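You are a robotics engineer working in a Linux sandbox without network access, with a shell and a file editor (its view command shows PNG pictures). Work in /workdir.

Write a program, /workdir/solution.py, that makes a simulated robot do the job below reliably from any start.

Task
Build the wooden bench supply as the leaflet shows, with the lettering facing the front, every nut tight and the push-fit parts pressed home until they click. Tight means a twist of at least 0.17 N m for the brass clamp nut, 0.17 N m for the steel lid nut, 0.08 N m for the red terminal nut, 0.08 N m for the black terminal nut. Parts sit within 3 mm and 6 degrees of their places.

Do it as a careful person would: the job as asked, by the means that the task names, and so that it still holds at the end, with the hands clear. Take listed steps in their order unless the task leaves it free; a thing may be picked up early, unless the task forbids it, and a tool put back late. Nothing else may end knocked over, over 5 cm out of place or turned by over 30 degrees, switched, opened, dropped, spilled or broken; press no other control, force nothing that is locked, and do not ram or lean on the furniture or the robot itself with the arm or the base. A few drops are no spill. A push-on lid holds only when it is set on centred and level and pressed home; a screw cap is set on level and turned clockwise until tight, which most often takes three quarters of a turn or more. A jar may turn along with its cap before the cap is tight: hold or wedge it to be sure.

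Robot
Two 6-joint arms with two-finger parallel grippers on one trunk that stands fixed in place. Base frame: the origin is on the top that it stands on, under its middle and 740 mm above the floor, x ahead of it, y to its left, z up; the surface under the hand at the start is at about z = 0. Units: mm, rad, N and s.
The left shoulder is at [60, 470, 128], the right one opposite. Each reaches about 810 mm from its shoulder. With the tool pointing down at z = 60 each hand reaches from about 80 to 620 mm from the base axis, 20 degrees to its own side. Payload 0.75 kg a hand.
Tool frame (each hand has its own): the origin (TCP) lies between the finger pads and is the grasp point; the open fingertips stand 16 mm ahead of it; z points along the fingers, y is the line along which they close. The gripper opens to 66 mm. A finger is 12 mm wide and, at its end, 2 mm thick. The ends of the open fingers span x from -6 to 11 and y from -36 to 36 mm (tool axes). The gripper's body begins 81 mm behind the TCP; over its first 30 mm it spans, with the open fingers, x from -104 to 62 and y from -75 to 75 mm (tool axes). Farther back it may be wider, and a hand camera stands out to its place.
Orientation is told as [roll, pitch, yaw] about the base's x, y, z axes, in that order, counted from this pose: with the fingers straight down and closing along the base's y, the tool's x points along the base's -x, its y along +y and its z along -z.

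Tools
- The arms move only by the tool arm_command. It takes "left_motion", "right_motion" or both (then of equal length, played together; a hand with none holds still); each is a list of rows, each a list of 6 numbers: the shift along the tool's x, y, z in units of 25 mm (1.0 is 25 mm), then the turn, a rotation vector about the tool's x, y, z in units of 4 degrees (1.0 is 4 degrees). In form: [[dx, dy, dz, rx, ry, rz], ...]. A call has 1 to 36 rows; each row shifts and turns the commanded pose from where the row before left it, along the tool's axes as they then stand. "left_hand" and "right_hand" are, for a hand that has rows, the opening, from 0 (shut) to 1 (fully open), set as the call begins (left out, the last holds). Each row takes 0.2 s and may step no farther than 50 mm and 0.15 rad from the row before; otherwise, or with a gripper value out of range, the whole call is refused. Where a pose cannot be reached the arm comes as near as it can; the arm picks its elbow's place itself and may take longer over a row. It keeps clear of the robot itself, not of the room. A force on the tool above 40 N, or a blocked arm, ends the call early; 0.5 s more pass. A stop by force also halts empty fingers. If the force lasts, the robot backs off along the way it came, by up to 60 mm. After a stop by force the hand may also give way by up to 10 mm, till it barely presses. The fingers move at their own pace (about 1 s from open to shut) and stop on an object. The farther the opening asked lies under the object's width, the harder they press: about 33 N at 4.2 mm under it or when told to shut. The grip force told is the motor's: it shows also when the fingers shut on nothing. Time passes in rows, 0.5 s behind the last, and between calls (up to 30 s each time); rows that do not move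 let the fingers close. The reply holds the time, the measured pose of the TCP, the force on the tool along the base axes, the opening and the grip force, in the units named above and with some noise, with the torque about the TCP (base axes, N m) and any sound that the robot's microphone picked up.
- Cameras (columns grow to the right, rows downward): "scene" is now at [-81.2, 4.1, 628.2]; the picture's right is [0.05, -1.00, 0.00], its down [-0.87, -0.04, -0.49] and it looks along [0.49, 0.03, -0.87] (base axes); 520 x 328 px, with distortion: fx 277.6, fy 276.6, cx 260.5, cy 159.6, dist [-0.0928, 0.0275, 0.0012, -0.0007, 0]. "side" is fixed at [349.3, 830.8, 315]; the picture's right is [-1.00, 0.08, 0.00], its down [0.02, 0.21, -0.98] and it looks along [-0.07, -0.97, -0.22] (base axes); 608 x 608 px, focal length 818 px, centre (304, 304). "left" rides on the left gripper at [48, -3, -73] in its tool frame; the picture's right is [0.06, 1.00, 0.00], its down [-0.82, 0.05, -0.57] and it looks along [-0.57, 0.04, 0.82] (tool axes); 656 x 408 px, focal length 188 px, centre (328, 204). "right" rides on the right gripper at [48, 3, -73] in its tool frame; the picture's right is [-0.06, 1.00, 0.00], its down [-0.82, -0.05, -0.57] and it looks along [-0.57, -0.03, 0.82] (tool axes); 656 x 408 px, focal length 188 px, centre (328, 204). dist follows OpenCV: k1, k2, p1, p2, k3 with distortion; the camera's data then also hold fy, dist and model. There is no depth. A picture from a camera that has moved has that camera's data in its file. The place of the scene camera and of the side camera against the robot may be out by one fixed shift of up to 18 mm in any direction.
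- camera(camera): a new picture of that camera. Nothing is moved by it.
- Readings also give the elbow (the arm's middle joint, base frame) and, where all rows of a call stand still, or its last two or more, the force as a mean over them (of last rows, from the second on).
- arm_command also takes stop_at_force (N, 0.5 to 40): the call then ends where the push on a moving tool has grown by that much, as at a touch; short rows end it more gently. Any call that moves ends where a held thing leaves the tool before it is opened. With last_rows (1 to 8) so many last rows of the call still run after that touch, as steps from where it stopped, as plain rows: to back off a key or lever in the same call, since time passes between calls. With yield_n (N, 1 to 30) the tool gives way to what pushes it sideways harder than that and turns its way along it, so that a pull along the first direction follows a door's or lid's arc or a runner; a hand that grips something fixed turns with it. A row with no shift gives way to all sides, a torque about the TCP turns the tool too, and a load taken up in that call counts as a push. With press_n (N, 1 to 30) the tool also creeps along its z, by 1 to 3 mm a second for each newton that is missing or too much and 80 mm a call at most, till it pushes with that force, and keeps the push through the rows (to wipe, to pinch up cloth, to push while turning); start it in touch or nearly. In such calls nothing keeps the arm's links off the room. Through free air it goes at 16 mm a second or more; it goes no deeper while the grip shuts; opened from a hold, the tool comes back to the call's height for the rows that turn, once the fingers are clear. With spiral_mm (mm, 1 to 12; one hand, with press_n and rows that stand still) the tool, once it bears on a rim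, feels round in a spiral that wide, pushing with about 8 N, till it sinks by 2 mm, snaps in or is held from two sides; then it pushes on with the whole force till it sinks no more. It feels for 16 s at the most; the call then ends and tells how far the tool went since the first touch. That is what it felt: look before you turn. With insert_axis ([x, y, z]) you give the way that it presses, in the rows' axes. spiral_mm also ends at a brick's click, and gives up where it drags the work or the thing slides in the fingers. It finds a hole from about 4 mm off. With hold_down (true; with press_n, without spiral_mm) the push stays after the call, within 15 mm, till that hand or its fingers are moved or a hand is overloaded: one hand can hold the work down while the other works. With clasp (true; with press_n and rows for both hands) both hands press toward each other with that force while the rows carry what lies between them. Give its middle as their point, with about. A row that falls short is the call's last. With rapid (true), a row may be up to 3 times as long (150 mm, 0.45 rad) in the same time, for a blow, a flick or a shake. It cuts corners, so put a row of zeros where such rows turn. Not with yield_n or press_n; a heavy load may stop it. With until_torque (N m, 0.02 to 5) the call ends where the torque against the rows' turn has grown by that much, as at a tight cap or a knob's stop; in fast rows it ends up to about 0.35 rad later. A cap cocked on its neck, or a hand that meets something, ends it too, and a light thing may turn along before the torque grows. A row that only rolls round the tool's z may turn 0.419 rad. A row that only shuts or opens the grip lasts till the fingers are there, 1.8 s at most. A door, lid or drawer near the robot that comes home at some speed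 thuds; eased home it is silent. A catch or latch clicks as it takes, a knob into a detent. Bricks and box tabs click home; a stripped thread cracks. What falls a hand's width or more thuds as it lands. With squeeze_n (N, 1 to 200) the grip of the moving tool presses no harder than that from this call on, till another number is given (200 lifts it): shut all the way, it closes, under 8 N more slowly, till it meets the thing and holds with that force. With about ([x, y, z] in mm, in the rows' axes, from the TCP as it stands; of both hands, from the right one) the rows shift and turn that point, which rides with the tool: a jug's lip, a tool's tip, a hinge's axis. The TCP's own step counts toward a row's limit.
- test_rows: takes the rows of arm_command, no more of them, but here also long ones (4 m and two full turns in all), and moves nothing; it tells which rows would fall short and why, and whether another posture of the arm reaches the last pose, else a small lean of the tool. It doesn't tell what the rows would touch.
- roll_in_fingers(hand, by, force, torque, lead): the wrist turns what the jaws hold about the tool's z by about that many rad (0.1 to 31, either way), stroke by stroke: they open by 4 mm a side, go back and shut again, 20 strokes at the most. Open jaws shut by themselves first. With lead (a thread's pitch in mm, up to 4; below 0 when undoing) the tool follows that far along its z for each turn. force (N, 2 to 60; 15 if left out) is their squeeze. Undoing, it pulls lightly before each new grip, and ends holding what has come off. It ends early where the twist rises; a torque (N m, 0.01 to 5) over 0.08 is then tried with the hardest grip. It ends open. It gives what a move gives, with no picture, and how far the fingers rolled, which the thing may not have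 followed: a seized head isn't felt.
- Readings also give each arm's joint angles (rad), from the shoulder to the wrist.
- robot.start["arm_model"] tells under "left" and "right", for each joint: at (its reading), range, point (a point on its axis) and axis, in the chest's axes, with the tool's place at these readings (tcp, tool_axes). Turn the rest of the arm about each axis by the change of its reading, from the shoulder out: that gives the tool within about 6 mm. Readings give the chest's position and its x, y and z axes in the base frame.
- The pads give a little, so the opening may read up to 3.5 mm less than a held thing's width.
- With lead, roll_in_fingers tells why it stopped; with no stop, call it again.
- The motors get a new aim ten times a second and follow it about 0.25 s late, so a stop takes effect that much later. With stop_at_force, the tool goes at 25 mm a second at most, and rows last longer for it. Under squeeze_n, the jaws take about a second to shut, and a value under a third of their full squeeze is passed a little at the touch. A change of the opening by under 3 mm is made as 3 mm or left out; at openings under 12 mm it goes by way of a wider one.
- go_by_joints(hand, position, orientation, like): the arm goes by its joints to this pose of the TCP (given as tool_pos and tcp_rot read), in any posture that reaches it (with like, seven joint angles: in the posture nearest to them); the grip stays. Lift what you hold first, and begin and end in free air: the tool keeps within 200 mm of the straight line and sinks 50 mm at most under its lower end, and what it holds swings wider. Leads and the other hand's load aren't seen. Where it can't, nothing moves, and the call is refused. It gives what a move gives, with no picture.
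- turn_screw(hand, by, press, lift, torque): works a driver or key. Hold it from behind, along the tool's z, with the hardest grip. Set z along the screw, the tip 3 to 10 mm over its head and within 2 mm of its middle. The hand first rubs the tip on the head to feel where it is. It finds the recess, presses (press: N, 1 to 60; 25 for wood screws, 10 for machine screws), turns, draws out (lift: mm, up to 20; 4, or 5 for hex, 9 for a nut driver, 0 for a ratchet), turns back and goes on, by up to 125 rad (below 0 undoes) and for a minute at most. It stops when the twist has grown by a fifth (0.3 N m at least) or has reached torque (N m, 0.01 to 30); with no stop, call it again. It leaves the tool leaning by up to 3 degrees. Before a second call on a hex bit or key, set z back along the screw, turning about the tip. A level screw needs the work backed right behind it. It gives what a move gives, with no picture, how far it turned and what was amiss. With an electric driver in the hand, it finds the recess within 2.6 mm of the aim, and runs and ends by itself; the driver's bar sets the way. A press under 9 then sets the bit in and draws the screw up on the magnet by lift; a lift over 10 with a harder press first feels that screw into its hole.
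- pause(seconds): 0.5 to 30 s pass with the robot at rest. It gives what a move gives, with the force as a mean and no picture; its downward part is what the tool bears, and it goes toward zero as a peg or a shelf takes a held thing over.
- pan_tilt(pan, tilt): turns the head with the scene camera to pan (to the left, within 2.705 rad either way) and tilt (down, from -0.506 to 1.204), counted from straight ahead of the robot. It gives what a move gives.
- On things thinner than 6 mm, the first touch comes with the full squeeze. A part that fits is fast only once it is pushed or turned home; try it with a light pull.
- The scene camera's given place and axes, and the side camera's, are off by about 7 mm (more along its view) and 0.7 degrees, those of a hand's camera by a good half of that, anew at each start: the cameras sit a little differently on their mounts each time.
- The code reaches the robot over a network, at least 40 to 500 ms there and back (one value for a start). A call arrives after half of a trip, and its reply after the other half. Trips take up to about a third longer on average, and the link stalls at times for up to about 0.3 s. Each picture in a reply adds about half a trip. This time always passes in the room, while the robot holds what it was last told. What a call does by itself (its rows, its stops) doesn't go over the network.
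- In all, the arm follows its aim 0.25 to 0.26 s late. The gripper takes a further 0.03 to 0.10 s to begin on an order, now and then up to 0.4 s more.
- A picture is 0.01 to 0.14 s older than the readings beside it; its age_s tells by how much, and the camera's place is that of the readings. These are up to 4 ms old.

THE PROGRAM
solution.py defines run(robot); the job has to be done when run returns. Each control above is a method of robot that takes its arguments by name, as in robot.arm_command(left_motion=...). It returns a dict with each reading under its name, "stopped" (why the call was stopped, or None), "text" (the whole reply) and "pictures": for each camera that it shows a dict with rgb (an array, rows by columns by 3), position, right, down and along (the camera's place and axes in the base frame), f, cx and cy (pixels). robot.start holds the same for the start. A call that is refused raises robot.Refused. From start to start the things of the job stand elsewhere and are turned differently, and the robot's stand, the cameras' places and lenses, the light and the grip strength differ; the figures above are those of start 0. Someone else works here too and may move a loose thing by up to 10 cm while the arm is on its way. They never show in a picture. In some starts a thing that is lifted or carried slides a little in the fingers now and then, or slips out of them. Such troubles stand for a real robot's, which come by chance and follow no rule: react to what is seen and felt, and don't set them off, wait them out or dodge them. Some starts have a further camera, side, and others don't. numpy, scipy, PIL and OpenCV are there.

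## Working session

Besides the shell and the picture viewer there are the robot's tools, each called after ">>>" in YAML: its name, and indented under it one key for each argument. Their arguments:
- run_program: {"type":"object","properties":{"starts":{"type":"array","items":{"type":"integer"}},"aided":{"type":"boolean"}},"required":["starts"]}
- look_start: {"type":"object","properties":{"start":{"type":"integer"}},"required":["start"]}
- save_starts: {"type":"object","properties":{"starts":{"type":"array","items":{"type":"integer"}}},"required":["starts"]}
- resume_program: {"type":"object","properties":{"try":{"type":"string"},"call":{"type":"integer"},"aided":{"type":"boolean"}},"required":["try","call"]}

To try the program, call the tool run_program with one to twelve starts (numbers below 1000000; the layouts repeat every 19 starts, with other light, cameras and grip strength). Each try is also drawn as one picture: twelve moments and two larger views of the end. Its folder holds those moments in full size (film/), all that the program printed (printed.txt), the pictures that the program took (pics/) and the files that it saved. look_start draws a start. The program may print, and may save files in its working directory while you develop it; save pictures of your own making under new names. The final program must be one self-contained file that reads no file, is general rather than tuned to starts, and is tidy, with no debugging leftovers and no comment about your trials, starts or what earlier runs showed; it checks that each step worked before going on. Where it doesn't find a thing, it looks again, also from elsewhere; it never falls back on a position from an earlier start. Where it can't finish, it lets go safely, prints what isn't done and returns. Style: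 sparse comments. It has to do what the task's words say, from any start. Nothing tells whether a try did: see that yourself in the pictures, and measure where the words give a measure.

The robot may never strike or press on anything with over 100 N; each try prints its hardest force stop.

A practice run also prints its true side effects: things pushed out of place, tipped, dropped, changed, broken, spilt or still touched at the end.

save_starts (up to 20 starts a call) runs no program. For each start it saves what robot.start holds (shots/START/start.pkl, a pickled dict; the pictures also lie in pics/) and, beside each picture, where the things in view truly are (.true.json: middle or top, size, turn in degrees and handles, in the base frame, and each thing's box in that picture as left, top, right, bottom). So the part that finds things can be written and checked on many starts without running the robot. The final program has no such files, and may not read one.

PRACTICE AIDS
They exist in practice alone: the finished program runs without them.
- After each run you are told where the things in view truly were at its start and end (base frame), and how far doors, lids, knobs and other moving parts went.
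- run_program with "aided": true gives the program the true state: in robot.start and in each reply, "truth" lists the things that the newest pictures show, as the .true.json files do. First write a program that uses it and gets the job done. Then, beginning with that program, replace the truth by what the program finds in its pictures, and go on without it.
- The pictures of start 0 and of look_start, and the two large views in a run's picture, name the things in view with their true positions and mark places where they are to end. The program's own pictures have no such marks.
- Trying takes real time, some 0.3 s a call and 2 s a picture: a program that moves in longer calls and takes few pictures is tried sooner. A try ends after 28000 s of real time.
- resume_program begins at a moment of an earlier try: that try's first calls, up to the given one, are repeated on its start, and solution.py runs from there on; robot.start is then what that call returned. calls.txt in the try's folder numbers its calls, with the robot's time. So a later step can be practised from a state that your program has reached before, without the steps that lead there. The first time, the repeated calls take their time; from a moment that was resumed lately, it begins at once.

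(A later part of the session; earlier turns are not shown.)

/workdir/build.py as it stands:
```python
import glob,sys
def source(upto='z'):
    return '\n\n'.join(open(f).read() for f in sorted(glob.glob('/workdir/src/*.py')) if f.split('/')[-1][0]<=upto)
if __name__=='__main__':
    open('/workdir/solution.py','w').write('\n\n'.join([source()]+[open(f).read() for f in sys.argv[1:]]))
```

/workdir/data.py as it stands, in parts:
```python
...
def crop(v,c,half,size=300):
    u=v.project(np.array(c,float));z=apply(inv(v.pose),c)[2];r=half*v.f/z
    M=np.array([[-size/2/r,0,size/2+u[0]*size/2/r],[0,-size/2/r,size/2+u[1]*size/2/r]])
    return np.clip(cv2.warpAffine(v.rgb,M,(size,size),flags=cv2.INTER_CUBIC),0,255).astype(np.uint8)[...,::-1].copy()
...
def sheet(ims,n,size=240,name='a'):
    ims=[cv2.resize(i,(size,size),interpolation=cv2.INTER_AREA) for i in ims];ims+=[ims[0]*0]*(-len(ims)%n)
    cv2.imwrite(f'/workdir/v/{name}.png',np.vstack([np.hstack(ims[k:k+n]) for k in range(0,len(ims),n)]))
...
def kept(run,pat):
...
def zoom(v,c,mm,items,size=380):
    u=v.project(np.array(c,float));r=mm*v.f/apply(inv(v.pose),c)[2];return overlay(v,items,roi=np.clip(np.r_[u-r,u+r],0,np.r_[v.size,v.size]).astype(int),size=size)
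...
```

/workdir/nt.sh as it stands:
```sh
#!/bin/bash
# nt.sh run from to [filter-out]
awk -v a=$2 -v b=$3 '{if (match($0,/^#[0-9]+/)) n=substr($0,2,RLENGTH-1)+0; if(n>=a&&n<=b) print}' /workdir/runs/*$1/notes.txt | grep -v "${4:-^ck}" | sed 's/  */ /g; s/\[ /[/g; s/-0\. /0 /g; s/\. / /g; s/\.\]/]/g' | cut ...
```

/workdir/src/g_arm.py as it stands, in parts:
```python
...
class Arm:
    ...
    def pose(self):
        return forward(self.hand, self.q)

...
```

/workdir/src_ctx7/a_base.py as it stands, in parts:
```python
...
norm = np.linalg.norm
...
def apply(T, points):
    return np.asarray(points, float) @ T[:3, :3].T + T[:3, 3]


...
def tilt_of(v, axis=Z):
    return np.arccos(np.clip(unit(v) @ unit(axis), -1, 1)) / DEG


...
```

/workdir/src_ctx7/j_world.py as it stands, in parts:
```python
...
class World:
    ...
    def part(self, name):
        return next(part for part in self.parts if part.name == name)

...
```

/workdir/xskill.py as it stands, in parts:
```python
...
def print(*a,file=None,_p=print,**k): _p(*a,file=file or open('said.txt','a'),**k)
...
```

```bash
cd /workdir && cat off.py data.py; ls runs/034_start50/ runs/034_start50/k | head -150 | tr '\n' ' '; ./nt.sh 034_start50 1869 2310 "^ck\|  dip\| hold\|close_in\|seen" | head -120
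```

```text
import pickle,os,sys
from build import source
exec(source()+open('/workdir/xdev.py').read())
class Dummy:
    Refused=RuntimeError
    start=pickle.load(open('/workdir/shots/0/start.pkl','rb'))
def offline(path): return load_job(Job(Dummy()),pickle.load(open(path,'rb')))
import os
from dev import *
def rpose(r,h): return frame(r[h+'_tool_pos'],Rotation.from_euler('xyz',r[h+'_tcp_rot']).as_matrix()@DOWN)
def load(path):
    S,tr=pickle.load(open(path+'/shots.pkl','rb'))
    for s in S: s['pic']['rgb']=cv2.imdecode(s['pic']['rgb'],1)
    return S,tr
def tpose(t): return shift(*t['centre'][:2])@spin(Z,t['yaw'])
def mask(v,T,gap):
    uv=np.mgrid[2:408:4,2:656:4][::-1].reshape(2,-1).T
    hit=cast_all(v,[(fingers(gap),T)],uv)[3].reshape(102,164)>=0
    v.blind=cv2.resize(cv2.dilate(hit.astype(np.uint8),np.ones((3,3))),(656,408),interpolation=cv2.INTER_NEAREST)
def balance(views):
    M=Mosaic(views,0,step=6);g=M.rgb[M.seen];g=g[(g[:,1]>g[:,0]*1.05)&(g[:,1]>g[:,2]*.97)&(g.min(1)>50)];return np.float32(MAT_COLOUR/np.median(g,0))
def views12(st):
    S,tr=load(f'runs/012_start{st}');C=pickle.load(open(f'v/cal{st}.pkl','rb'))[0];V=[]
    for s,c in zip(S[1:],C):
        if s['tag']=='gap': continue
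        v=View(s['pic']);v.pose=c[2];v.hand=s['h'];mask(v,c[3],66);V.append(v)
    for h in SIDE:
        g=balance([v for v in V if v.hand==h])
        for v in V:
            if v.hand==h: v.balance(g)
    return V,tr
def crop(v,c,half,size=300):
    u=v.project(np.array(c,float));z=apply(inv(v.pose),c)[2];r=half*v.f/z
    M=np.array([[-size/2/r,0,size/2+u[0]*size/2/r],[0,-size/2/r,size/2+u[1]*size/2/r]])
    return np.clip(cv2.warpAffine(v.rgb,M,(size,size),flags=cv2.INTER_CUBIC),0,255).astype(np.uint8)[...,::-1].copy()
def nearest(V,c,n,r=20):
    V=[v for v in V if v.sees(v.project(np.array(c)+r*np.array([[0,0,0],[1,0,0],[-1,0,0],[0,1,0],[0,-1,0]]))).all()]
    return sorted(V,key=lambda v:norm(v.pose[:3,3]-c))[:n]
def named(tr,n): return [t for t in tr if n in t['name']][0]
def rectify(v,T,x0,x1,y0,y1,z,s=8,grid=10):
    x,y=np.meshgrid(np.arange(x0,x1,1/s),np.arange(y1,y0,-1/s));uv=v.project(apply(T,np.dstack([x,y,x*0+z]))).astype(np.float32)
    im=np.clip(cv2.remap(v.rgb,uv,None,cv2.INTER_CUBIC),0,255).astype(np.uint8)[...,::-1].copy()
    if grid:
        for a in range(int(np.ceil(x0/grid))*grid,int(x1),grid):
            cv2.putText(im,str(a),(int((a-x0)*s)-8,10),0,.33,(0,255,255),1)
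            for b in range(int(np.ceil(y0/grid))*grid,int(y1),grid): cv2.drawMarker(im,(int((a-x0)*s),int((y1-b)*s)),(0,255,255),0,4)
        for b in range(int(np.ceil(y0/grid))*grid,int(y1),grid): cv2.putText(im,str(b),(0,int((y1-b)*s)+3),0,.33,(0,255,255),1)
    return im
def unpack(d):
    v=View(dict(rgb=cv2.imdecode(d['png'],1),f=d['f'],cx=d['centre'][0]+.5,cy=d['centre'][1]+.5,position=d['pose'][:3,3],right=d['pose'][:3,0],down=d['pose'][:3,1],along=d['pose'][:3,2]),d['gains'])
    v.gains=d['gains'];v.tool,v.gap,v.tag,v.hand=d['tool'],d['gap'],d['tag'],d['h'];v.hide([(fingers(v.gap),v.tool)]);return v
def views(path,tag=None): return [unpack(d) for d in pickle.load(open(path+'/views.pkl','rb')) if tag is None or d['tag']==tag]
def truth_of(st,name):
    return [x for x in json.load(open(f'/workdir/shots/{st}/pics/000_scene.true.json'))['things'] if name in x['name']]
def seeing(V,c,r,n):
    W=[v for v in V if v.sees(v.project(c+r*np.array([[0,0,0],[1,0,0],[-1,0,0],[0,1,0],[0,-1,0]]))).all()]
    return sorted(W,key=lambda v:norm(v.pose[:3,3]-c))[:n]
def sheet(ims,n,size=240,name='a'):
    ims=[cv2.resize(i,(size,size),interpolation=cv2.INTER_AREA) for i in ims];ims+=[ims[0]*0]*(-len(ims)%n)
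    cv2.imwrite(f'/workdir/v/{name}.png',np.vstack([np.hstack(ims[k:k+n]) for k in range(0,len(ims),n)]))
def survey_data(st):
    if st<19:
        V,tr=views12(st);return V,tr,None
    p=glob.glob(f'runs/*_start{st}/views.pkl')[-1][:-10];V=views(p);C,_,tr=pickle.load(open(p+'/truth.pkl','rb'))
    G=[]
    for h in SIDE:
        W=[v for v in V if v.hand==h];g=white_balance(W)
        for v in W: v.balance(g)
        G.append(g*W[0].gains)
    if os.environ.get('G'): print(st,G)
    return V,tr,C
STS=[2,3,8,10,13,16,19,23,24,25,28,30,33]
def kept(run,pat):
    run=sorted(glob.glob('/workdir/runs/*'+run))[-1];out=[]
    for f in sorted(glob.glob(f'{run}/k/*{pat}*')):
        d=pickle.load(open(f,'rb'));d['views']=[unpack(v) for v in d['views']];W=World();d['file']=f.split('/')[-1][:-4]
        for t,T,h in zip(W.things,d['poses'],d['held']):
            t.local=None if h else T
            if h: d['part'],d['pose']=t,T
        d['W']=W;out.append(d)
    return out
def zoom(v,c,mm,items,size=380):
    u=v.project(np.array(c,float));r=mm*v.f/apply(inv(v.pose),c)[2];return overlay(v,items,roi=np.clip(np.r_[u-r,u+r],0,np.r_[v.size,v.size]).astype(int),size=size)
MN='MAT PINE FOAM CREAM WOOD BLACK WHITE STEEL BRASS COPPER RED BLUE NAVY GREEN HOLE DISPLAY'.split()
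def explain(F):
    for o in F.outlines:
        uv=o.view.project(apply(F.pose,o.points));A,B=o.view.sample(uv-1.5*o.across),o.view.sample(uv+1.5*o.across);key=[tuple(sorted(c)) for c in np.where(o.known,o.colours,-1)]
        for k in sorted(set(key)):
            i=np.array([x==k for x in key]);flip=o.colours[i,0]>o.colours[i,1];a=np.where(flip[:,None],B[i],A[i]);b=np.where(flip[:,None],A[i],B[i])
            if i.sum()>8: print('  ',[MN[c] if c>=0 else '?' for c in k],i.sum(),'support %.2f'%o.support[i].mean(),np.median(a,0).round(),'%.2f'%(likeness(a,k[0]).mean()),np.median(b,0).round(),'%.2f'%likeness(b,k[1]).mean())
runs/034_start50/: calls.txt ck_done0.pkl ck_done11.pkl ck_done12.pkl ck_done13.pkl ck_done6.pkl ck_done7.pkl ck_done8.pkl ck_done9.pkl ck_held0.pkl ck_held11.pkl ck_held12.pkl ck_held13.pkl ck_held14.pkl ck_held15.pkl ck_held6.pkl ck_held7.pkl ck_held8.pkl ck_held9.pkl ck_prep.pkl film film.png k log.txt notes.txt o pics printed.txt rec.pkl said.txt solution.py sum.txt  runs/034_start50/k: 0125_measure_transformer.pkl 0133_hold_transformer.pkl 0135_hold_transformer.pkl 0137_hold_transformer.pkl 0149_hold_transformer.pkl 0164_inspect_transformer.pkl 0182_measure_transformer.pkl 0193_hold_transformer.pkl 0195_hold_transformer.pkl 0197_hold_transformer.pkl 0199_hold_transformer.pkl 0206_hold_transformer.pkl 0218_inspect_transformer.pkl 0243_measure_back_panel.pkl 0281_measure_back_panel.pkl 0293_hold_back_panel.pkl 0295_hold_back_panel.pkl 0297_hold_back_panel.pkl 0300_hold_back_panel.pkl 0312_hold_back_panel.pkl 0313_hold_back_panel.pkl 0327_inspect_back_panel.pkl 0338_inspect_back_panel.pkl 0354_inspect_back_panel.pkl 0360_inspect_back_panel.pkl 0375_inspect_back_panel.pkl 0381_inspect_back_panel.pkl 0397_inspect_back_panel.pkl 0421_measure_front_panel.pkl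 0431_hold_front_panel.pkl 0433_hold_front_panel.pkl 0435_hold_front_panel.pkl 0439_hold_front_panel.pkl 0447_hold_front_panel.pkl 0448_hold_front_panel.pkl 0461_inspect_front_panel.pkl 0467_inspect_front_panel.pkl 0480_inspect_front_panel.pkl 0509_measure_lid.pkl 0519_hold_lid.pkl 0523_hold_lid.pkl 0525_hold_lid.pkl 0537_hold_lid.pkl 0547_inspect_lid.pkl 0552_measure_lid_nut.pkl 0564_hold_lid_nut.pkl 0566_hold_lid_nut.pkl 0580_measure_lid_nut.pkl 0590_hold_lid_nut.pkl 0592_hold_lid_nut.pkl 0594_hold_lid_nut.pkl 0602_hold_lid_nut.pkl 0611_hold_lid_nut.pkl 0716_measure_lid_nut.pkl 0727_hold_lid_nut.pkl 0729_hold_lid_nut.pkl 0742_measure_lid_nut.pkl 0751_hold_lid_nut.pkl 0753_hold_lid_nut.pkl 0765_measure_lid_nut.pkl 0777_hold_lid_nut.pkl 0779_hold_lid_nut.pkl 0791_measure_lid_nut.pkl 0804_hold_lid_nut.pkl 0806_hold_lid_nut.pkl 0818_measure_lid_nut.pkl 0832_hold_lid_nut.pkl 0834_hold_lid_nut.pkl 0846_measure_lid_nut.pkl 0854_hold_lid_nut.pkl 0856_hold_lid_nut.pkl 0869_measure_lid_nut.pkl 0878_hold_lid_nut.pkl 0880_hold_lid_nut.pkl 0893_measure_lid_nut.pkl 0907_hold_lid_nut.pkl 0909_hold_lid_nut.pkl 0921_measure_lid_nut.pkl 0930_hold_lid_nut.pkl 0932_hold_lid_nut.pkl 0945_measure_lid_nut.pkl 0953_hold_lid_nut.pkl 0955_hold_lid_nut.pkl 0969_measure_lid_nut.pkl 0983_hold_lid_nut.pkl 0985_hold_lid_nut.pkl 0999_measure_lid_nut.pkl 1011_hold_lid_nut.pkl 1013_hold_lid_nut.pkl 1025_measure_lid_nut.pkl 1034_hold_lid_nut.pkl 1036_hold_lid_nut.pkl 1048_measure_lid_nut.pkl 1057_hold_lid_nut.pkl 1059_hold_lid_nut.pkl 1071_measure_lid_nut.pkl 1082_hold_lid_nut.pkl 1084_hold_lid_nut.pkl 1096_measure_lid_nut.pkl 1105_hold_lid_nut.pkl 1107_hold_lid_nut.pkl 1119_measure_lid_nut.pkl 1130_hold_lid_nut.pkl 1132_hold_lid_nut.pkl 1145_measure_lid_nut.pkl 1154_hold_lid_nut.pkl 1156_hold_lid_nut.pkl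 1168_measure_lid_nut.pkl 1182_hold_lid_nut.pkl 1184_hold_lid_nut.pkl 1198_measure_lid_nut.pkl 1208_hold_lid_nut.pkl 1210_hold_lid_nut.pkl 1224_measure_lid_nut.pkl 1235_hold_lid_nut.pkl #1875 measure red nut True 0.40 [1.2 -1.5 0.2 0 0 0 ]
#1889 fetch red nut left True lean 1 [1.1 -0.3 0.2 0 2.7 0 ]
#1891 track case 0.44 n435 [-1.4 -1.8 0.5 -0.6 0.2 0 ]
#1893 track lid 0.37 n1008 [-0.1 0.4 -0.1 0.1 -0.1 0.2]
#1893 presented [-2.1 -2.6 24 -0.2 -0.4 0.1] 
#1905 track lid 0.36 n607 [0.1 0.2 -0.2 0.3 0 -0.1]
#1909 lower done
#1912 track lid 0.36 n581 [0.4 0 0.3 -0.2 0.4 0.2]
#1912 nut at 4.0 []
#1918 roll 2.79 lag 0.009 tw 0.06 [-0.4 0.2 3.2] [-3 4 6] 15.8 
#1921 track lid 0.36 n597 [0.2 0.3 -0.1 0.3 -0.2 0.3]
#1921 nut at 9.5 []
#1927 roll 2.80 lag 0.001 tw 0.08 [-0.9 -0.7 8.9] [-2 2 5] 15.8 
#1930 track lid 0.37 n608 [-0.4 -0.1 0.1 0 0 -0.2]
#1930 nut at 9.2 []
 ! case moved [-2 0 0] by call 1933
#1934 roll 2.80 lag -0.001 tw 0.08 [-0.6 -0.6 8 ] [-2 5 4] 15.7 
#1937 track lid 0.37 n619 [-0.1 -0.4 0.2 0 0.1 0.1]
#1937 nut at 8.2 []
#1941 roll 2.80 lag 0.004 tw 0.08 [-0.8 -0.6 6.7] [-3 4 6] 15.4 
#1944 track lid 0.36 n611 [0.1 0.1 -0.2 0 0 0 ]
#1944 nut at 7.4 []
#1949 roll 2.79 lag 0.006 tw 0.10 [-0.9 0.1 6.1] [1 -2 10] 15.3 
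#1952 track lid 0.37 n616 [0.2 0.2 0 -0.1 0.1 0.1]
#1952 nut at 7.0 []
#1957 roll 2.79 lag 0.009 tw 0.11 [-0.8 -0.4 5.8] [-2 3 5] 15.3 
#1960 track lid 0.38 n592 [-0.1 0 -0.2 0.1 0 0 ]
#1960 nut at 6.5 []
#1966 roll 1.73 lag 0.000 tw -0.18 [-2 0.2 5.8] [-1 3 -3] 15.3 stopped in row 24 (left hand): the torque grew by the amo
#1968 roll 1.76 lag 0.022 tw 0.36 [-2.3 0.2 5.7] [-2 3 7] 15.3 
#1972 track lid 0.36 n605 [-0.1 -0.2 0.2 0 -0.1 -0.1]
#1972 nut at 5.3 []
#1978 roll -2.69 lag 0.000 tw -0.21 [-0.9 3 5.4] [2 -2 0] 14.8 stopped in row 3 (left hand): the torque grew by the amou
#1981 track lid 0.36 n613 [-0.6 0.4 0.1 -0.1 0 0 ]
#1981 nut at 5.7 []
#1986 roll -2.64 lag 0.000 tw -0.20 [-0.7 -0.9 5.1] [0 2 0] 15.8 stopped in row 3 (left hand): the torque grew by the am
#1988 roll -2.61 lag 0.021 tw 0.13 [-0.7 -0.9 4.9] [-2 4 10] 15.8 
#1989 roll -2.57 lag 0.024 tw 0.23 [-0.8 -0.8 4.9] [-2 4 9] 15.8 
#1993 track lid 0.36 n598 [0 0.2 -0.4 0.1 0 0.2]
#1993 nut at 5.2 []
 ! case moved [2 -1 0] by call 1999
#1999 TROUBLE the red nut slipped out of the fingers
#2012 find done
#2017 track lid 0.38 n1080 [2.8 0 0.1 -0.2 -0.2 -0.7]
#2017 inspect 0.32 [-0.5 0.2 5.1 -0.6 2.5 0 ] 
#2028 lower done
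#2030 roll 0.38 lag 0.000 tw -0.22 [-0.4 -0.1 2.8] [2 1 1] 15.4 stopped in row 3 (left hand): the torque grew by the amo
#2032 roll 0.39 lag 0.031 tw 0.35 [-0.4 -0.1 2.6] [-3 5 9] 15.3 
#2036 track lid 0.37 n619 [-0.5 -0.9 0.3 0.1 0.3 -0.1]
#2036 nut at 5.4 []
#2042 roll -2.67 lag 0.000 tw -0.19 [-1.3 2.4 5.3] [2 -2 -1] 15.7 stopped in row 3 (left hand): the torque grew by the a
#2044 roll -2.65 lag 0.033 tw 0.23 [-1.2 2.4 5.2] [-2 2 8] 15.7 
#2045 roll -2.61 lag 0.030 tw 0.24 [-1 2.4 5.2] [-2 3 8] 15.7 
#2049 track lid 0.37 n609 [0 0.2 -0.4 0.1 0.2 0.2]
#2049 nut at 5.8 []
#2055 roll -2.65 lag 0.000 tw -0.24 [-1.9 1.6 6.1] [2 -3 0] 15.2 stopped in row 3 (left hand): the torque grew by the am
#2057 roll -2.61 lag 0.026 tw 0.31 [-1.9 1.7 6 ] [-2 2 9] 15.2 
#2061 track lid 0.35 n613 [-0.2 0.2 0.1 0 -0.2 -0.2]
#2061 nut at 5.7 []
#2066 roll -2.72 lag 0.000 tw -0.22 [-0.6 -0.9 5 ] [-1 1 -1] 15.5 stopped in row 3 (left hand): the torque grew by the a
#2068 roll -2.70 lag 0.026 tw 0.34 [-0.6 -0.7 4.9] [-3 3 9] 15.4 
#2072 track lid 0.38 n592 [0.2 -0.1 0 0.1 0.3 0.2]
#2072 nut at 5.4 []
#2078 roll -2.72 lag 0.000 tw -0.22 [-1.5 2.7 5.1] [1 -1 -1] 15.3 stopped in row 3 (left hand): the torque grew by the a
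#2081 track lid 0.37 n612 [0.1 0.1 0 -0.1 0.1 0 ]
#2081 nut at 5.2 []
#2086 roll -2.71 lag 0.000 tw -0.22 [-1.5 2 5.1] [1 -2 -1] 15.3 stopped in row 3 (left hand): the torque grew by the amo
#2088 roll -2.70 lag 0.034 tw 0.20 [-1.5 2 5.1] [-2 4 7] 15.2 
#2089 roll -2.66 lag 0.040 tw 0.35 [-1.4 2.1 5 ] [-2 2 8] 15.2 
#2093 track lid 0.37 n591 [0 -0.1 -0.4 0.1 -0.3 0 ]
#2093 nut at 5.6 []
#2097 roll -2.69 lag 0.000 tw -0.20 [-0.3 0.8 5.3] [0 0 -1] 15.3 stopped in row 3 (left hand): the torque grew by the am
#2099 roll -2.67 lag 0.029 tw 0.36 [-0.3 1 5.2] [-4 4 7] 15.2 
#2103 track lid 0.36 n612 [-0.3 0.1 0.3 0 -0.2 -0.1]
#2103 nut at 5.5 []
#2109 roll -2.71 lag 0.000 tw -0.18 [-0.5 -0.5 5.2] [2 -2 2] 15.8 stopped in row 3 (left hand): the torque grew by the a
#2111 roll -2.69 lag 0.032 tw 0.20 [-0.5 -0.4 5.2] [-2 4 8] 15.8 
#2112 roll -2.65 lag 0.030 tw 0.22 [-0.5 -0.4 5.2] [-2 2 9] 15.8 
#2113 roll -2.61 lag 0.028 tw 0.22 [-0.4 -0.3 5.1] [-1 0 12] 15.8 
#2114 roll -2.58 lag 0.035 tw 0.26 [-0.4 -0.3 5.1] [-2 5 8] 15.8 
#2118 track lid 0.36 n599 [-0.4 0.2 -0.1 -0.1 0.2 0.4]
#2118 nut at 5.6 []
#2124 roll -2.66 lag 0.000 tw -0.25 [-1.2 0.2 5.2] [-2 2 -0] 15.8 stopped in row 3 (left hand): the torque grew by the a
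#2126 roll -2.63 lag 0.024 tw 0.21 [-1.2 0.3 5.1] [-4 4 10] 15.8 
#2127 roll -2.59 lag 0.026 tw 0.24 [-1.1 0.3 5.1] [-1 1 11] 15.8 
#2131 track lid 0.38 n585 [0.1 -0.2 0.3 0.1 0.1 0 ]
#2131 nut at 5.2 []
#2136 TROUBLE the red nut slipped out of the fingers
#2149 find done
#2154 track lid 0.39 n1081 [1.1 0.9 -0.4 0 -0.5 -0.6]
#2154 inspect 0.35 [0.2 -0.9 6 -1.9 -0.2 0 ] 
#2167 lower done
#2169 roll 0.39 lag 0.000 tw -0.20 [-0.5 -0.1 4.1] [-1 1 1] 15.4 stopped in row 3 (left hand): the torque grew by the am
#2171 roll 0.42 lag 0.029 tw 0.35 [-0.6 -0.1 3.8] [-3 3 8] 15.4 
#2175 track lid 0.38 n616 [-0.1 -0.3 0.3 -0.2 0.4 0.3]
#2175 nut at 5.2 []
#2180 roll -2.70 lag 0.000 tw -0.24 [-0.8 1.5 5.2] [0 0 -2] 15.3 stopped in row 3 (left hand): the torque grew by the am
#2182 roll -2.67 lag 0.027 tw 0.33 [-0.7 1.6 5.1] [-3 4 8] 15.2 
#2186 track lid 0.38 n598 [0.1 -0.1 -0.2 0.1 0.2 -0.1]
#2186 nut at 5.2 []
#2191 roll -2.71 lag 0.000 tw -0.23 [-0.8 1.5 4.7] [1 0 -0] 15.3 stopped in row 3 (left hand): the torque grew by the am
#2193 roll -2.70 lag 0.038 tw 0.26 [-0.7 1.5 4.6] [-3 4 7] 15.2 
#2197 track lid 0.38 n597 [-0.2 0 0 -0.1 0.1 0 ]
#2197 nut at 4.9 []
#2199 roll -2.71 lag 0.000 tw -0.23 [-0.3 1.3 5.1] [0 1 -4] 15.3 stopped in row 3 (left hand): the torque grew by the am
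#2201 roll -2.69 lag 0.030 tw 0.32 [-0.2 1.4 4.9] [-3 4 8] 15.2 
#2205 track lid 0.38 n605 [-0.1 -0.1 0.2 0 -0.1 0 ]
#2205 nut at 5.6 []
#2207 roll -2.69 lag 0.000 tw -0.25 [-1.1 2.5 5.3] [3 -2 -2] 15.2 stopped in row 3 (left hand): the torque grew by the a
#2209 roll -2.68 lag 0.032 tw 0.26 [-1.1 2.3 5.2] [-2 2 7] 15.2 
#2213 track lid 0.37 n602 [0 0.3 0.1 0 -0.1 0 ]
#2213 nut at 5.3 []
#2219 roll -2.72 lag 0.000 tw -0.28 [-1.1 0.7 5.2] [1 -2 0] 15.4 stopped in row 3 (left hand): the torque grew by the am
#2221 roll -2.70 lag 0.031 tw 0.36 [-1 0.7 5.1] [-4 4 10] 15.4 
#2225 track lid 0.38 n589 [-0.2 0.1 -0.1 0.1 0 0 ]
#2225 nut at 5.5 []
#2231 roll -2.67 lag 0.000 tw -0.25 [-1.5 3 5.5] [3 -4 -1] 15.2 stopped in row 3 (left hand): the torque grew by the amo
#2234 track lid 0.35 n607 [-0.6 0.2 -0.1 0.1 -0.5 0 ]
#2234 nut at 5.9 []
#2239 roll -2.70 lag 0.000 tw -0.17 [-0.6 -0.8 5 ] [-1 2 -1] 15.8 stopped in row 3 (left hand): the torque grew by the a
```

```bash
cd /workdir && ./nt.sh 034_start50 2250 2310 "^ck" | head -40; ./nt.sh 034_start50 1893 1921 "^ck"; grep -A12 "^#227[5-7] " runs/034_start50/log.txt | grep -v "^right\|elbow\|chest\|head" | cut -c1-250; cat src/e_models.py | sed -n 60,145p; ls runs/034_start50/pics | tail -5
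```

```text
#2253 roll -2.69 lag 0.000 tw -0.18 [-1 2.4 5.4] [2 -3 -2] 15.2 stopped in row 3 (left hand): the torque grew by the amo
#2254 dip 0.0 6 [-1.1 2.4 5.3] [0 1 7] 
#2255 roll -2.68 lag 0.036 tw 0.25 [-1 2.4 5.3] [-3 3 7] 15.1 
#2259 track lid 0.36 n619 [-0.2 0.2 0.3 0 0 -0.1]
#2259 nut at 5.9 []
#2264 roll -2.72 lag 0.000 tw -0.21 [-1.1 1 5.9] [1 -1 -0] 15.3 stopped in row 3 (left hand): the torque grew by the amo
#2265 dip 0.0 6 [-1.1 1.1 5.8] [-2 5 7] 
#2266 roll -2.69 lag 0.027 tw 0.39 [-1.1 1.1 5.8] [-1 2 8] 15.3 
#2270 track lid 0.36 n616 [-0.1 -0.1 -0.1 -0.1 0 0 ]
#2270 nut at 5.8 []
#2272 roll -2.71 lag 0.000 tw -0.22 [-0.4 0.8 5.4] [0 1 1] 15.3 stopped in row 3 (left hand): the torque grew by the amo
#2273 dip 0.0 6 [-0.4 0.9 5.3] [-2 4 6] 
#2274 roll -2.68 lag 0.028 tw 0.34 [-0.3 1 5.3] [-3 5 9] 15.2 
 ! case moved [-7 12 -1] by call 2276
 ! case moved [4 326 245] by call 2277
#2282 measure black nut True 0.71 [-0.3 -0.1 -0.1 0 0 0 ]
 ! case moved [-2 1 0] by call 2289
#2291 hold 0.71 [0.5 -0.2 -0.7 0 2.2 0 ] 15.3
#2291 fetch black nut right True lean 1 [0.5 -0.2 -0.8 0 1.8 0 ]
#2293 hold 0.71 [0.2 0 -0.2 0 0.4 0 ] 15.3
#2298 close_in(4) [86.1 -137.7 -77.3 -1.6 0.4 -173.6]
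#2299 dip 5.0 2 [85.9 -137.9 -77.5] [0 -3 18] 
#2302 put_down done
 ! case moved [55 15 27] by call 2304
#2308 measure black nut True 0.66 [-1.6 -4.4 6.7 0 0 0 ]
#1893 hold 0.29 [0.1 0 -0.1 0 -0.3 0 ] 15.6
#1893 track lid 0.37 n1008 [-0.1 0.4 -0.1 0.1 -0.1 0.2]
#1893 presented [-2.1 -2.6 24 -0.2 -0.4 0.1] 
#1902 close_in(8) [-0.5 1.7 15.3 0 1.1 0.1]
#1903 dip 8.0 2 [-2.3 4.1 11.6] [-2 1 21] 
#1904 dip 0.5 2.5 2.5 [-2.2 2 5.9] [-1 1 17] 
#1905 hold 0.32 [-2.4 -0.1 -0.8 0 -1.3 0 ] 15.3
#1905 track lid 0.36 n607 [0.1 0.2 -0.2 0.3 0 -0.1]
 seen [-1.4 -0.1 6.6 -1.6 0.8 0.7] 
#1906 dip 3.6 2 0 [-1.4 -0.1 6.5] [-2 3 22] 
#1907 dip 3.5 4 0 [-1.4 -0.1 6.5] [-4 7 22] 
#1908 dip 3.5 5 1.2 [-1.5 -0.1 6 ] [-1 3 24] 
#1909 dip 3.0 8 2 [-1.7 0.1 3.1] [-1 0 26] 
#1909 lower done
#1912 track lid 0.36 n581 [0.4 0 0.3 -0.2 0.4 0.2]
#1912 nut at 4.0 []
#1918 roll 2.79 lag 0.009 tw 0.06 [-0.4 0.2 3.2] [-3 4 6] 15.8 
#1921 track lid 0.36 n597 [0.2 0.3 -0.1 0.3 -0.2 0.3]
#1921 nut at 9.5 []
#2275 arm_command {'left_motion': 2}
time_s: 3025.8
left_tool_pos: [275.8, 87.4, 109.7]
left_tcp_rot: [0.024, 0.005, 1.639]
left_ft_force: [1.4, -2.2, -0.2]
left_wrist_torque: [-0.22, -0.07, -0.09]
left_finger_gap: 15.2
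left_grip_force: 33.2
left_joint angles: [1.045, 0.326, 0.0, 1.527, 0.024, 1.295, 2.677]
--
#2276 arm_command {'left_motion': 9}
time_s: 3028.1
left_tool_pos: [274.3, 90.5, 140.0]
left_tcp_rot: [0.042, -0.031, 1.642]
left_ft_force: [1.6, -1.6, -11.4]
left_wrist_torque: [0.02, 0.28, -0.14]
left_finger_gap: 15.4
left_grip_force: 33.4
left_joint angles: [1.045, 0.316, 0.0, 1.44, 0.024, 1.431, 2.683]
--
#2277 arm_command {'left_motion': 21}
time_s: 3032.9
left_tool_pos: [322.1, 413.9, 206.8]
left_tcp_rot: [-0.056, -0.006, -0.281]
left_ft_force: [7.1, -2.6, -3.5]
left_wrist_torque: [0.07, -0.16, 0.19]
left_finger_gap: 15.7
left_grip_force: 32.9
left_joint angles: [0.169, -0.297, 0.0, 1.955, 0.056, 1.485, -0.119]
        s += [box(70 * k, 75 * k, -85, 85, 12, 72, WOOD), box(66 * k, 70 * k, -77.2, 77.2, 12, 72, WOOD),
              rod(54 * k, 62, 3.6, 12, 70.5, BRASS, n=12), *post(54 * k, 62, 2.5, 70.5, 92.3)]
        s += [box(66 * k, 70 * k, 80.8 * j, 85 * j, 12, 72, WOOD) for j in SIDES]
        s += [rod(46 * k, y, 3.5, 12, 21, WHITE, n=12) for y in (-24, -48)] + [rod(46 * k, 12 * k - 36, 1.6, 21, 27, STEEL, n=8, weight=0)]
    return s


def lid_solids():
    s, x = [], -75
    for x0, x1, half in ((-58.1, -13.2, 13.1), (-2.1, 18.15, 6.1), (37.2, 50.5, 9.5)):
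        s += [box(x, x0, -85, 85, -6, 0, WOOD), box(x0, x1, -85, -12 - half, -6, 0, WOOD), box(x0, x1, half - 12, 85, -6, 0, WOOD)]
        x = x1
    s += [box(x, 75, -85, 85, -6, 0, WOOD), box(-29.5, 29.5, 28.75, 40.25, 17.7, 27.7, PINE)]
    for k in SIDES:
        s += [decal(circle(54 * k, 62, 2.7, 12), 0, HOLE), box(20.4 * k, 29.5 * k, 29.5, 39.5, 0, 17.7, PINE)]
    for x, colour in ((-48, RED), (-8, BLACK)):
        s += [rod(x, -58, 8.7, 0, 4, colour), rod(x, -58, 2.3, 4, 13.8, BRASS, n=12)]
    return s + [rod(44, -58, 5, 0, 2, STEEL, n=12), rod(44, -58, 2.5, 2, 13.8, STEEL, n=12)]


def board_solids():
    a = np.linspace(-36, 36, 5) * DEG
    s = [box(-52, 52, -21, 21, -1.6, 0, GREEN), box(-4.8, 4.8, -18.7, -3.3, 0, 14, BLUE), box(-4.7, 4.7, 5.3, 16.8, 0, 4.9, BLACK),
         decal(np.r_[[(-22, 0)], np.c_[-22 - 15.3 * np.cos(a), 15.3 * np.sin(a)]], 0, WHITE)]
    s += [decal(circle(46 * k, 12 * k, 2.1, 10), 0, HOLE, weight=0.5) for k in SIDES]
    return s + [decal(circle(x, 0, 1, 8), 0, HOLE, 2, weight=0.5) for x in (-27, -17, 11, 37)]


def sink_solids():
    s = [box(-16, 16, -4, 0, 0, 30, STEEL), box(-5, 5, -8.5, -4, 3, 17, BLACK, weight=0.3)]
    s += [box(7.6 * k - 0.8, 7.6 * k + 0.8, 0, 8.7, 0, 30, STEEL) for k in range(-2, 3)]
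    return s + [rod(13 * k, 0, 0.8, -5, 0, STEEL, n=8) for k in SIDES]


def capacitor_solids():
    s = [rod(0, 0, 11, 0, 30, NAVY, n=24), decal(circle(0, 0, 8.6), 30, STEEL), box(-11.1, -10, -3, 3, 3.5, 29.5, WHITE)]
    return s + [rod(5 * k, 0, 0.8, -5, 0, STEEL, n=8) for k in SIDES]


def plug_solids(cap, body, colour):
    """A part that clicks into the lid; cap and body are half width, half depth and height."""
    (a, b, high), (c, d, low) = cap, body
    return [box(-a, a, -b, b, 0, high, colour), box(-c, c, -d, d, 1.2 - low, 0, BLACK),
            prism(rectangle(1.2 - c, c - 1.2, 1.2 - d, d - 1.2), -low, 1.2 - low, BLACK, rectangle(-c, c, -d, d))]


def switch_solids():
    rocker = np.array(rectangle(-6, 6, -9, 9))
    return plug_solids((8, 11, 7.8), (6.3, 9.5, 12), RED) + [Solid(np.c_[rocker, [7] * 4], np.c_[rocker, (8.2, 8.2, 12, 12)], RED)]


def voltmeter_solids():
    return plug_solids((24.3, 14.9, 8.7), (22.2, 13, 14), BLACK) + [
        decal(rectangle(-21, 21, -10, 10), 8.7, DISPLAY, weight=0.3), decal(rectangle(-21.1, 21.1, -14.1, -11.05), 8.7, WHITE)]


def nut_solids(r, foot, height, colour):
    return [rod(0, 0, 0.55 * r, 0, foot, colour, weight=0), rod(0, 0, r, foot, height, colour), decal(circle(0, 0, 2.65, 12), height, HOLE)]


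def knob_solids():
    return [rod(0, 0, 10.85, 0, 17, WHITE), decal(circle(0, 0, 3, 12), 0, HOLE).moved(UPSIDE_DOWN)]


def transformer_solids():
    return [rod(0, 0, 25, 0, 3.3, COPPER, top=28.3, n=28), rod(0, 0, 28.3, 3.3, 25.9, COPPER, n=28),
            rod(0, 0, 28.3, 25.9, 30, COPPER, top=24.7, n=28), decal(circle(0, 0, 10.3), 30, HOLE, weight=0.7)]


def disc_solids():
    return [rod(0, 0, 21.6, 0, 2.2, STEEL, n=28), rod(0, 0, 9.6, 2.2, 4, STEEL, weight=0.5), decal(circle(0, 0, 3.1, 12), 4, HOLE)]


def rack_solids():
    s = [box(-57.3, 57.3, -179, 60, 0, 6, PINE), box(-57, 2, -238, -179, 0, 6, PINE), box(-47.7, 47.7, -146.6, -122.7, 6, 16, FOAM),
         rod(-28, -209, 10, 6, 16, PINE, weight=0)]
    for k in SIDES:
        s += [box(27 * k, 36 * k, -76.6, -43, 6, 18, PINE)] + [box(-42.5, 42.5, y + 1.7 * k, y + 9 * k, 6, 22, PINE) for y in (0, 45)]
    return s


def stand_solids():
    """The robot's own camera post and arm bases."""
    mast = Solid(np.c_[circle(0, 0, 24), [110] * 20], np.c_[circle(-170, 0, 24), [620] * 20], BLACK)
    return [mast, rod(0, 0, 50, 0, 45, BLACK), rod(0, 0, 36, 45, 110, BLACK),
            *(rod(60, 470 * k, r, 0, z, BLACK) for k in SIDES for r, z in ((108, 14), (75, 170)))]
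980_left.png
989_left.json
989_left.png
991_left.json
991_left.png
```

```bash
cd /workdir && cat > t.py <<'E'
from data import *
ims=[]
for pat in ('1891_hold','1893_hold','inspect_red'):
    for d in kept('034_start50',pat):
        W=d['W'];lid=W.part('lid');nut=W.part('red nut')
        for v in d['views']:
            for x in (-48,-8):
                c=apply(lid.pose,(x,-58,8))
                try: ims.append(zoom(v,c,22,[(lid.shape,lid.pose)]+([(nut.shape,nut.pose)] if nut.local is not None else [])))
                except Exception as e: print(e)
print(len(ims));sheet(ims[:12],4,300)
E
python3 t.py; cat runs/034_start50/printed.txt | tail -30 | cut -c1-220
```

```text
12
#1619 lid nut Trouble 
#2274 red nut Overtime 
#2318 black nut Overtime 
```

View /workdir/v/a.png

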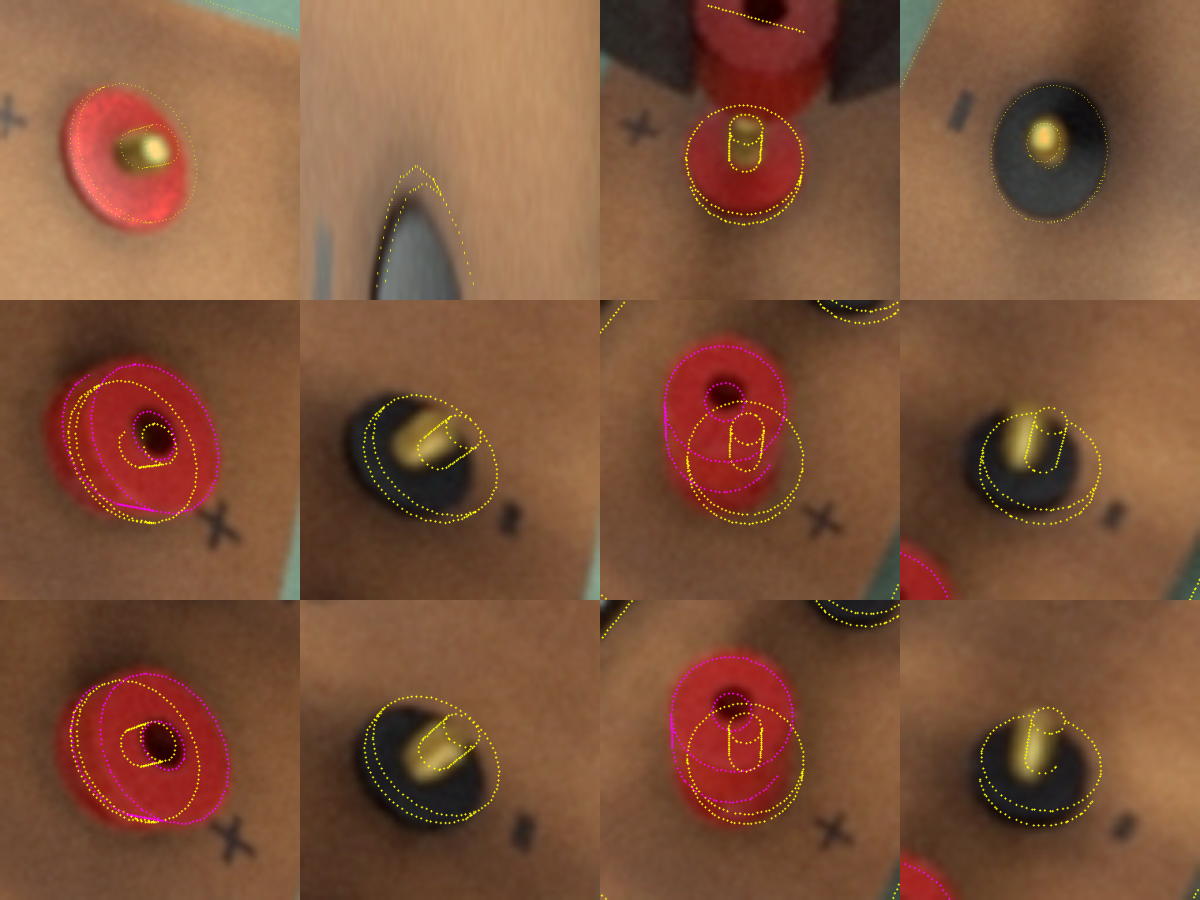

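```bash
cd /workdir && cat > t.py <<'E'
from data import *
ims=[]
def enh(im):
    f=im.astype(np.float32);f=np.clip((f/255)**0.6*255,0,255);return f.astype(np.uint8)
for pat in ('inspect_red','measure_red','measure_black'):
    for d in kept('034_start50',pat)[:2 if 'insp' in pat else 1]:
        W=d['W'];lid=W.part('lid');nut=W.part('black nut' if 'black' in pat else 'red nut')
        for v in d['views']:
            c=apply(nut.pose,(0,0,4));print(pat,tilt_of(v.pose[:3,3]-c),norm(v.pose[:3,3]-c))
            ims.append(enh(crop(v,c,22)))
print(len(ims));sheet(ims[:12],4,300)
E
python3 t.py; ls runs/034_start50/pics | awk -F_ '{print $2}' | sort | uniq -c;  ls runs/034_start50/film; ls pics v | head -60 | tr '\n' ' '
```

```text
inspect_red 19.860991417731732 137.12222395755202
inspect_red 23.76563367942998 124.03190441164847
inspect_red 18.59513405594793 136.11923300503378
inspect_red 24.644355577136793 124.56463949568143
measure_red 20.055162185527745 142.7006832906919
measure_red 22.063732737742487 129.8982114038926
measure_black 23.537282553102973 134.02012391166275
measure_black 19.283930402390073 120.77354117822681
8
    339 left.json
    339 left.png
     69 right.json
     69 right.png
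      2 scene.json
      2 scene.png
      1 side.json
      1 side.png
00_0s.png
01_74s.png
02_129s.png
03_299s.png
04_567s.png
05_776s.png
06_1065s.png
07_1310s.png
08_1785s.png
09_2438s.png
10_2705s.png
11_3096s.png
pics:  v: a.png an1.pkl cal10.pkl cal13.pkl cal16.pkl cal2.pkl cal3.pkl cal8.pkl caseP.pkl cols.pkl d1.txt d2.txt m1.png m2.png mos10.png mos13.png mos16.png mos2.png mos3.png mos8.png p1.txt 
```

View /workdir/v/a.png

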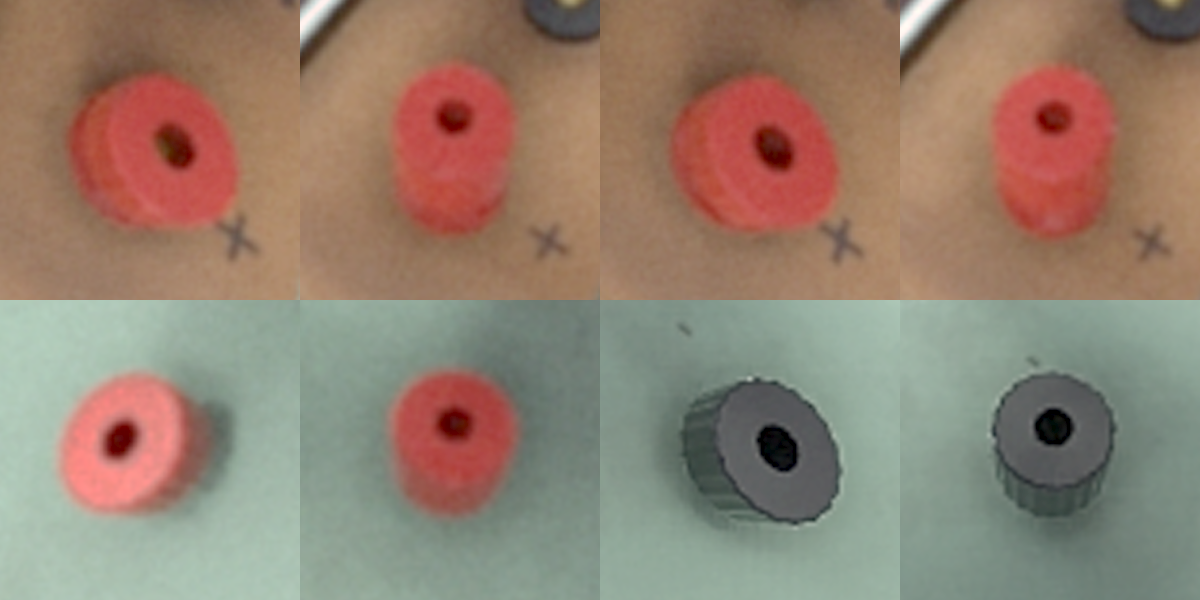

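```bash
cd /workdir && cat src/d_view.py | sed -n 60,196p
```

```text
    for looks, spread in LOOKS:
        least = np.inf
        for a, b in zip(looks, looks[1:]):
            off = seen - a - np.clip((seen - a) @ (b - a) / ((b - a) @ (b - a)), 0, 1)[:, None] * (b - a)
            least = np.minimum(least, off.var(1) * 3 + 0.6 * off.mean(1) ** 2)
        table.append(1 / (1 + (least / (spread * (9 + 0.065 * norm(seen, axis=1))) ** 2) ** 2))
    return np.float32(table)


def likeness(seen, material):
    return colour_table()[material, (seen / 4).astype(int) @ (64 * 64, 64, 1)]


def cast_all(view, things, uv):
    """Depth, colour, normal and index of the nearest of some (shape, pose) at each pixel."""
    n = len(uv)
    depth, colour, normal, which = np.full(n, np.inf), np.full(n, -1), np.zeros((n, 3)), np.full(n, -1)
    rays = view.rays(uv)
    for k, (shape, T) in enumerate(things):
        C = inv(T) @ view.pose
        d, face = shape.cast(C[:3, 3], rays @ C[:3, :3].T)
        hit = d < depth
        depth[hit], which[hit] = d[hit], k
        colour[hit], normal[hit] = shape.colour[face[hit]], shape.normal[face[hit]] @ T[:3, :3].T
    return depth, colour, normal, which


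class Outline:
    """Points along those edges of a shape that a view should show, with the colours beside them."""

    def __init__(self, view, shape, T, others=(), spacing=2.5):
        self.view, self.strict = view, 0.8 * shape.matt
        C = inv(view.pose) @ T
        facing = (shape.normal @ inv(C)[:3, 3] > shape.offset)[shape.faces]
        ends = apply(C, shape.ends)
        edge = np.flatnonzero(np.where(shape.smooth, facing.sum(1) == 1, facing.any(1)) & (ends[..., 2].max(1) > 15))
        length = norm(ends[edge, 1] - ends[edge, 0], axis=1) * view.f / np.maximum(ends[edge, :, 2].mean(1), 50)
        reach = np.cumsum(length)
        at = np.arange(spacing / 2, reach[-1] if len(reach) else 0, spacing)
        k = np.searchsorted(reach, at)
        self.edge, self.part = edge[k], (1 - (reach[k] - at) / length[k])[:, None]
        self.points = self.on(shape)
        q = apply(C, self.points)
        uv = view.pixels(q)
        tangent = view.pixels(q + 1e-3 * (ends[self.edge, 1] - ends[self.edge, 0])) - uv
        self.across = tangent[:, ::-1] * (1, -1) / (norm(tangent, axis=1)[:, None] + 1e-12)
        keep = view.sees(uv) & (q[:, 2] > 15)
        self.select(keep)
        uv, z = uv[keep], q[keep, 2]
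        sides = cast_all(view, [(shape, T), *others], np.r_[uv - 0.06 * self.across, uv + 0.06 * self.across])
        depth, colour, normal, which = (v.reshape(2, len(uv), *v.shape[1:]) for v in sides)
        flush = (normal[0] * normal[1]).sum(1) > 0.8
        same = colour[0] == colour[1]
        joined = depth.max(0) < z + 1.0
        self.colours, self.known = colour.T, np.isfinite(depth).T
        self.weight = shape.edge_weight[self.edge] * np.where(same & self.known.all(1), 0.6, 1.0)
        hidden = same & self.known.all(1) if shape.matt else flush & same & joined
        self.select((depth.min(0) > z - 0.8) & (which == 0).any(0) & ~hidden)

    def on(self, shape):
        return shape.ends[self.edge, 0] * (1 - self.part) + shape.ends[self.edge, 1] * self.part

    def select(self, keep):
        for name, value in list(vars(self).items()):
            if isinstance(value, np.ndarray):
                setattr(self, name, value[keep])

    def scan(self, T, span):
        """How much each place across each edge, within span pixels, looks like that edge."""
        view = self.view
        self.uv = view.project(apply(T, self.points))
        s = np.arange(-2 * span - 4, 2 * span + 5) / 2
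        line = self.uv[:, None] + s[:, None] * self.across[:, None]
        along = (self.across[:, ::-1] * (1, -1))[:, None]
        seen = (view.sample(line - along) + view.sample(line) + view.sample(line + along)) / 3
        step = norm(seen[:, 4:-2] - seen[:, 2:-4], axis=2)
        before, after = seen[:, :-6], seen[:, 6:]
        fits = 1.0
        for k, (own, other) in enumerate(((before, after), (after, before))):
            colour, known = self.colours[:, k, None], self.known[:, k, None]
            fits = fits * np.where(known, 0.15 + 0.85 * likeness(own, colour), 1.0)
            crossed = known & (self.colours[:, :1] != self.colours[:, 1:])
            fits = fits * np.where(crossed, 1 - 0.4 * np.clip(likeness(other, colour) - likeness(own, colour), 0, 1), 1)
            fits = fits * np.where(crossed, 1 - self.strict * likeness(other, colour), 1)
        a, b, c = step[:, :-2], step[:, 1:-1], step[:, 2:]
        peak = (b >= a) & (b > c) & view.sees(line[:, 4:-4])
        self.offsets = s[4:-4] + 0.25 * (a - c) / np.minimum(a - 2 * b + c, -1e-6) * peak
        b = b / (seen[:, 4:-4].mean(2) + 25)
        self.match = peak * fits[:, 1:-1] * b ** 2 / (b ** 2 + 0.09 ** 2) * (0.6 + 0.4 * b / ((b * peak).max(1)[:, None] + 1e-6))

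    def pull(self, T, sigma):
        """Each point's distance to its likeliest edge, a weight, and the distance's change with the pose."""
        view = self.view
        world = apply(T, self.points)
        q = apply(inv(view.pose), world)
        moved = ((view.pixels(q) - self.uv) * self.across).sum(1)
        off = self.offsets - moved[:, None]
        vote = self.match * np.exp(-0.5 * (off / sigma) ** 2)
        total = vote.sum(1)
        slope = np.c_[self.across, -(self.across * q[:, :2]).sum(1) / q[:, 2]] * (view.f / q[:, 2:])
        slope = slope @ view.pose[:3, :3].T
        self.support = vote.max(1)
        return (vote * off).sum(1) / (total + 1e-9), self.weight * total / (total + 0.15), \
            np.c_[slope, np.cross(world - T[:3, 3], slope)]


def belief(mm, degrees, axes=np.eye(3), lever=(0, 0, 0)):
    """A pose's precision matrix, from the spreads along and about some axes of a point that lies a lever away."""
    A = np.kron(np.eye(2), axes[:3, :3])
    A[3:, :3] = np.cross(np.eye(3), lever) @ axes[:3, :3]
    return A @ np.diag(1 / np.r_[np.broadcast_to(mm, 3), np.broadcast_to(degrees, 3) * DEG] ** 2.0) @ A.T


class Fit:
    """The pose at which a shape's edges best match one or more views."""

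    def __init__(self, shape, views, guess, prior, others=(), spans=(6, 3, 2), anchor=None, spacing=2.5):
        anchor = guess if anchor is None else anchor
        T, self.precision, self.score, self.count = guess, prior, 0.0, 0
        for span in spans:
            outlines = [Outline(v, shape, T, others, spacing) for v in views]
            self.outlines = outlines = [o for o in outlines if len(o.points) > 3]
            if not outlines:
                break
            for o in outlines:
                o.scan(T, span)
            for sigma in np.geomspace(0.5 * span, max(0.2 * span, 0.5), 6):
                off, weight, J = (np.concatenate(v) for v in zip(*(o.pull(T, sigma) for o in outlines)))
                weight = weight / (1.0 + 0.3 * sigma ** 2)
                self.precision = J.T @ (J * weight[:, None]) + prior
                T = nudge(T, np.linalg.solve(self.precision, J.T @ (off * weight) + prior @ gap6(T, anchor)))
        for o in self.outlines:
            o.pull(T, 0.7)
            self.count += o.weight.sum()
            self.score += o.support @ o.weight
        self.score /= max(self.count, 10)
        self.pose = T
```

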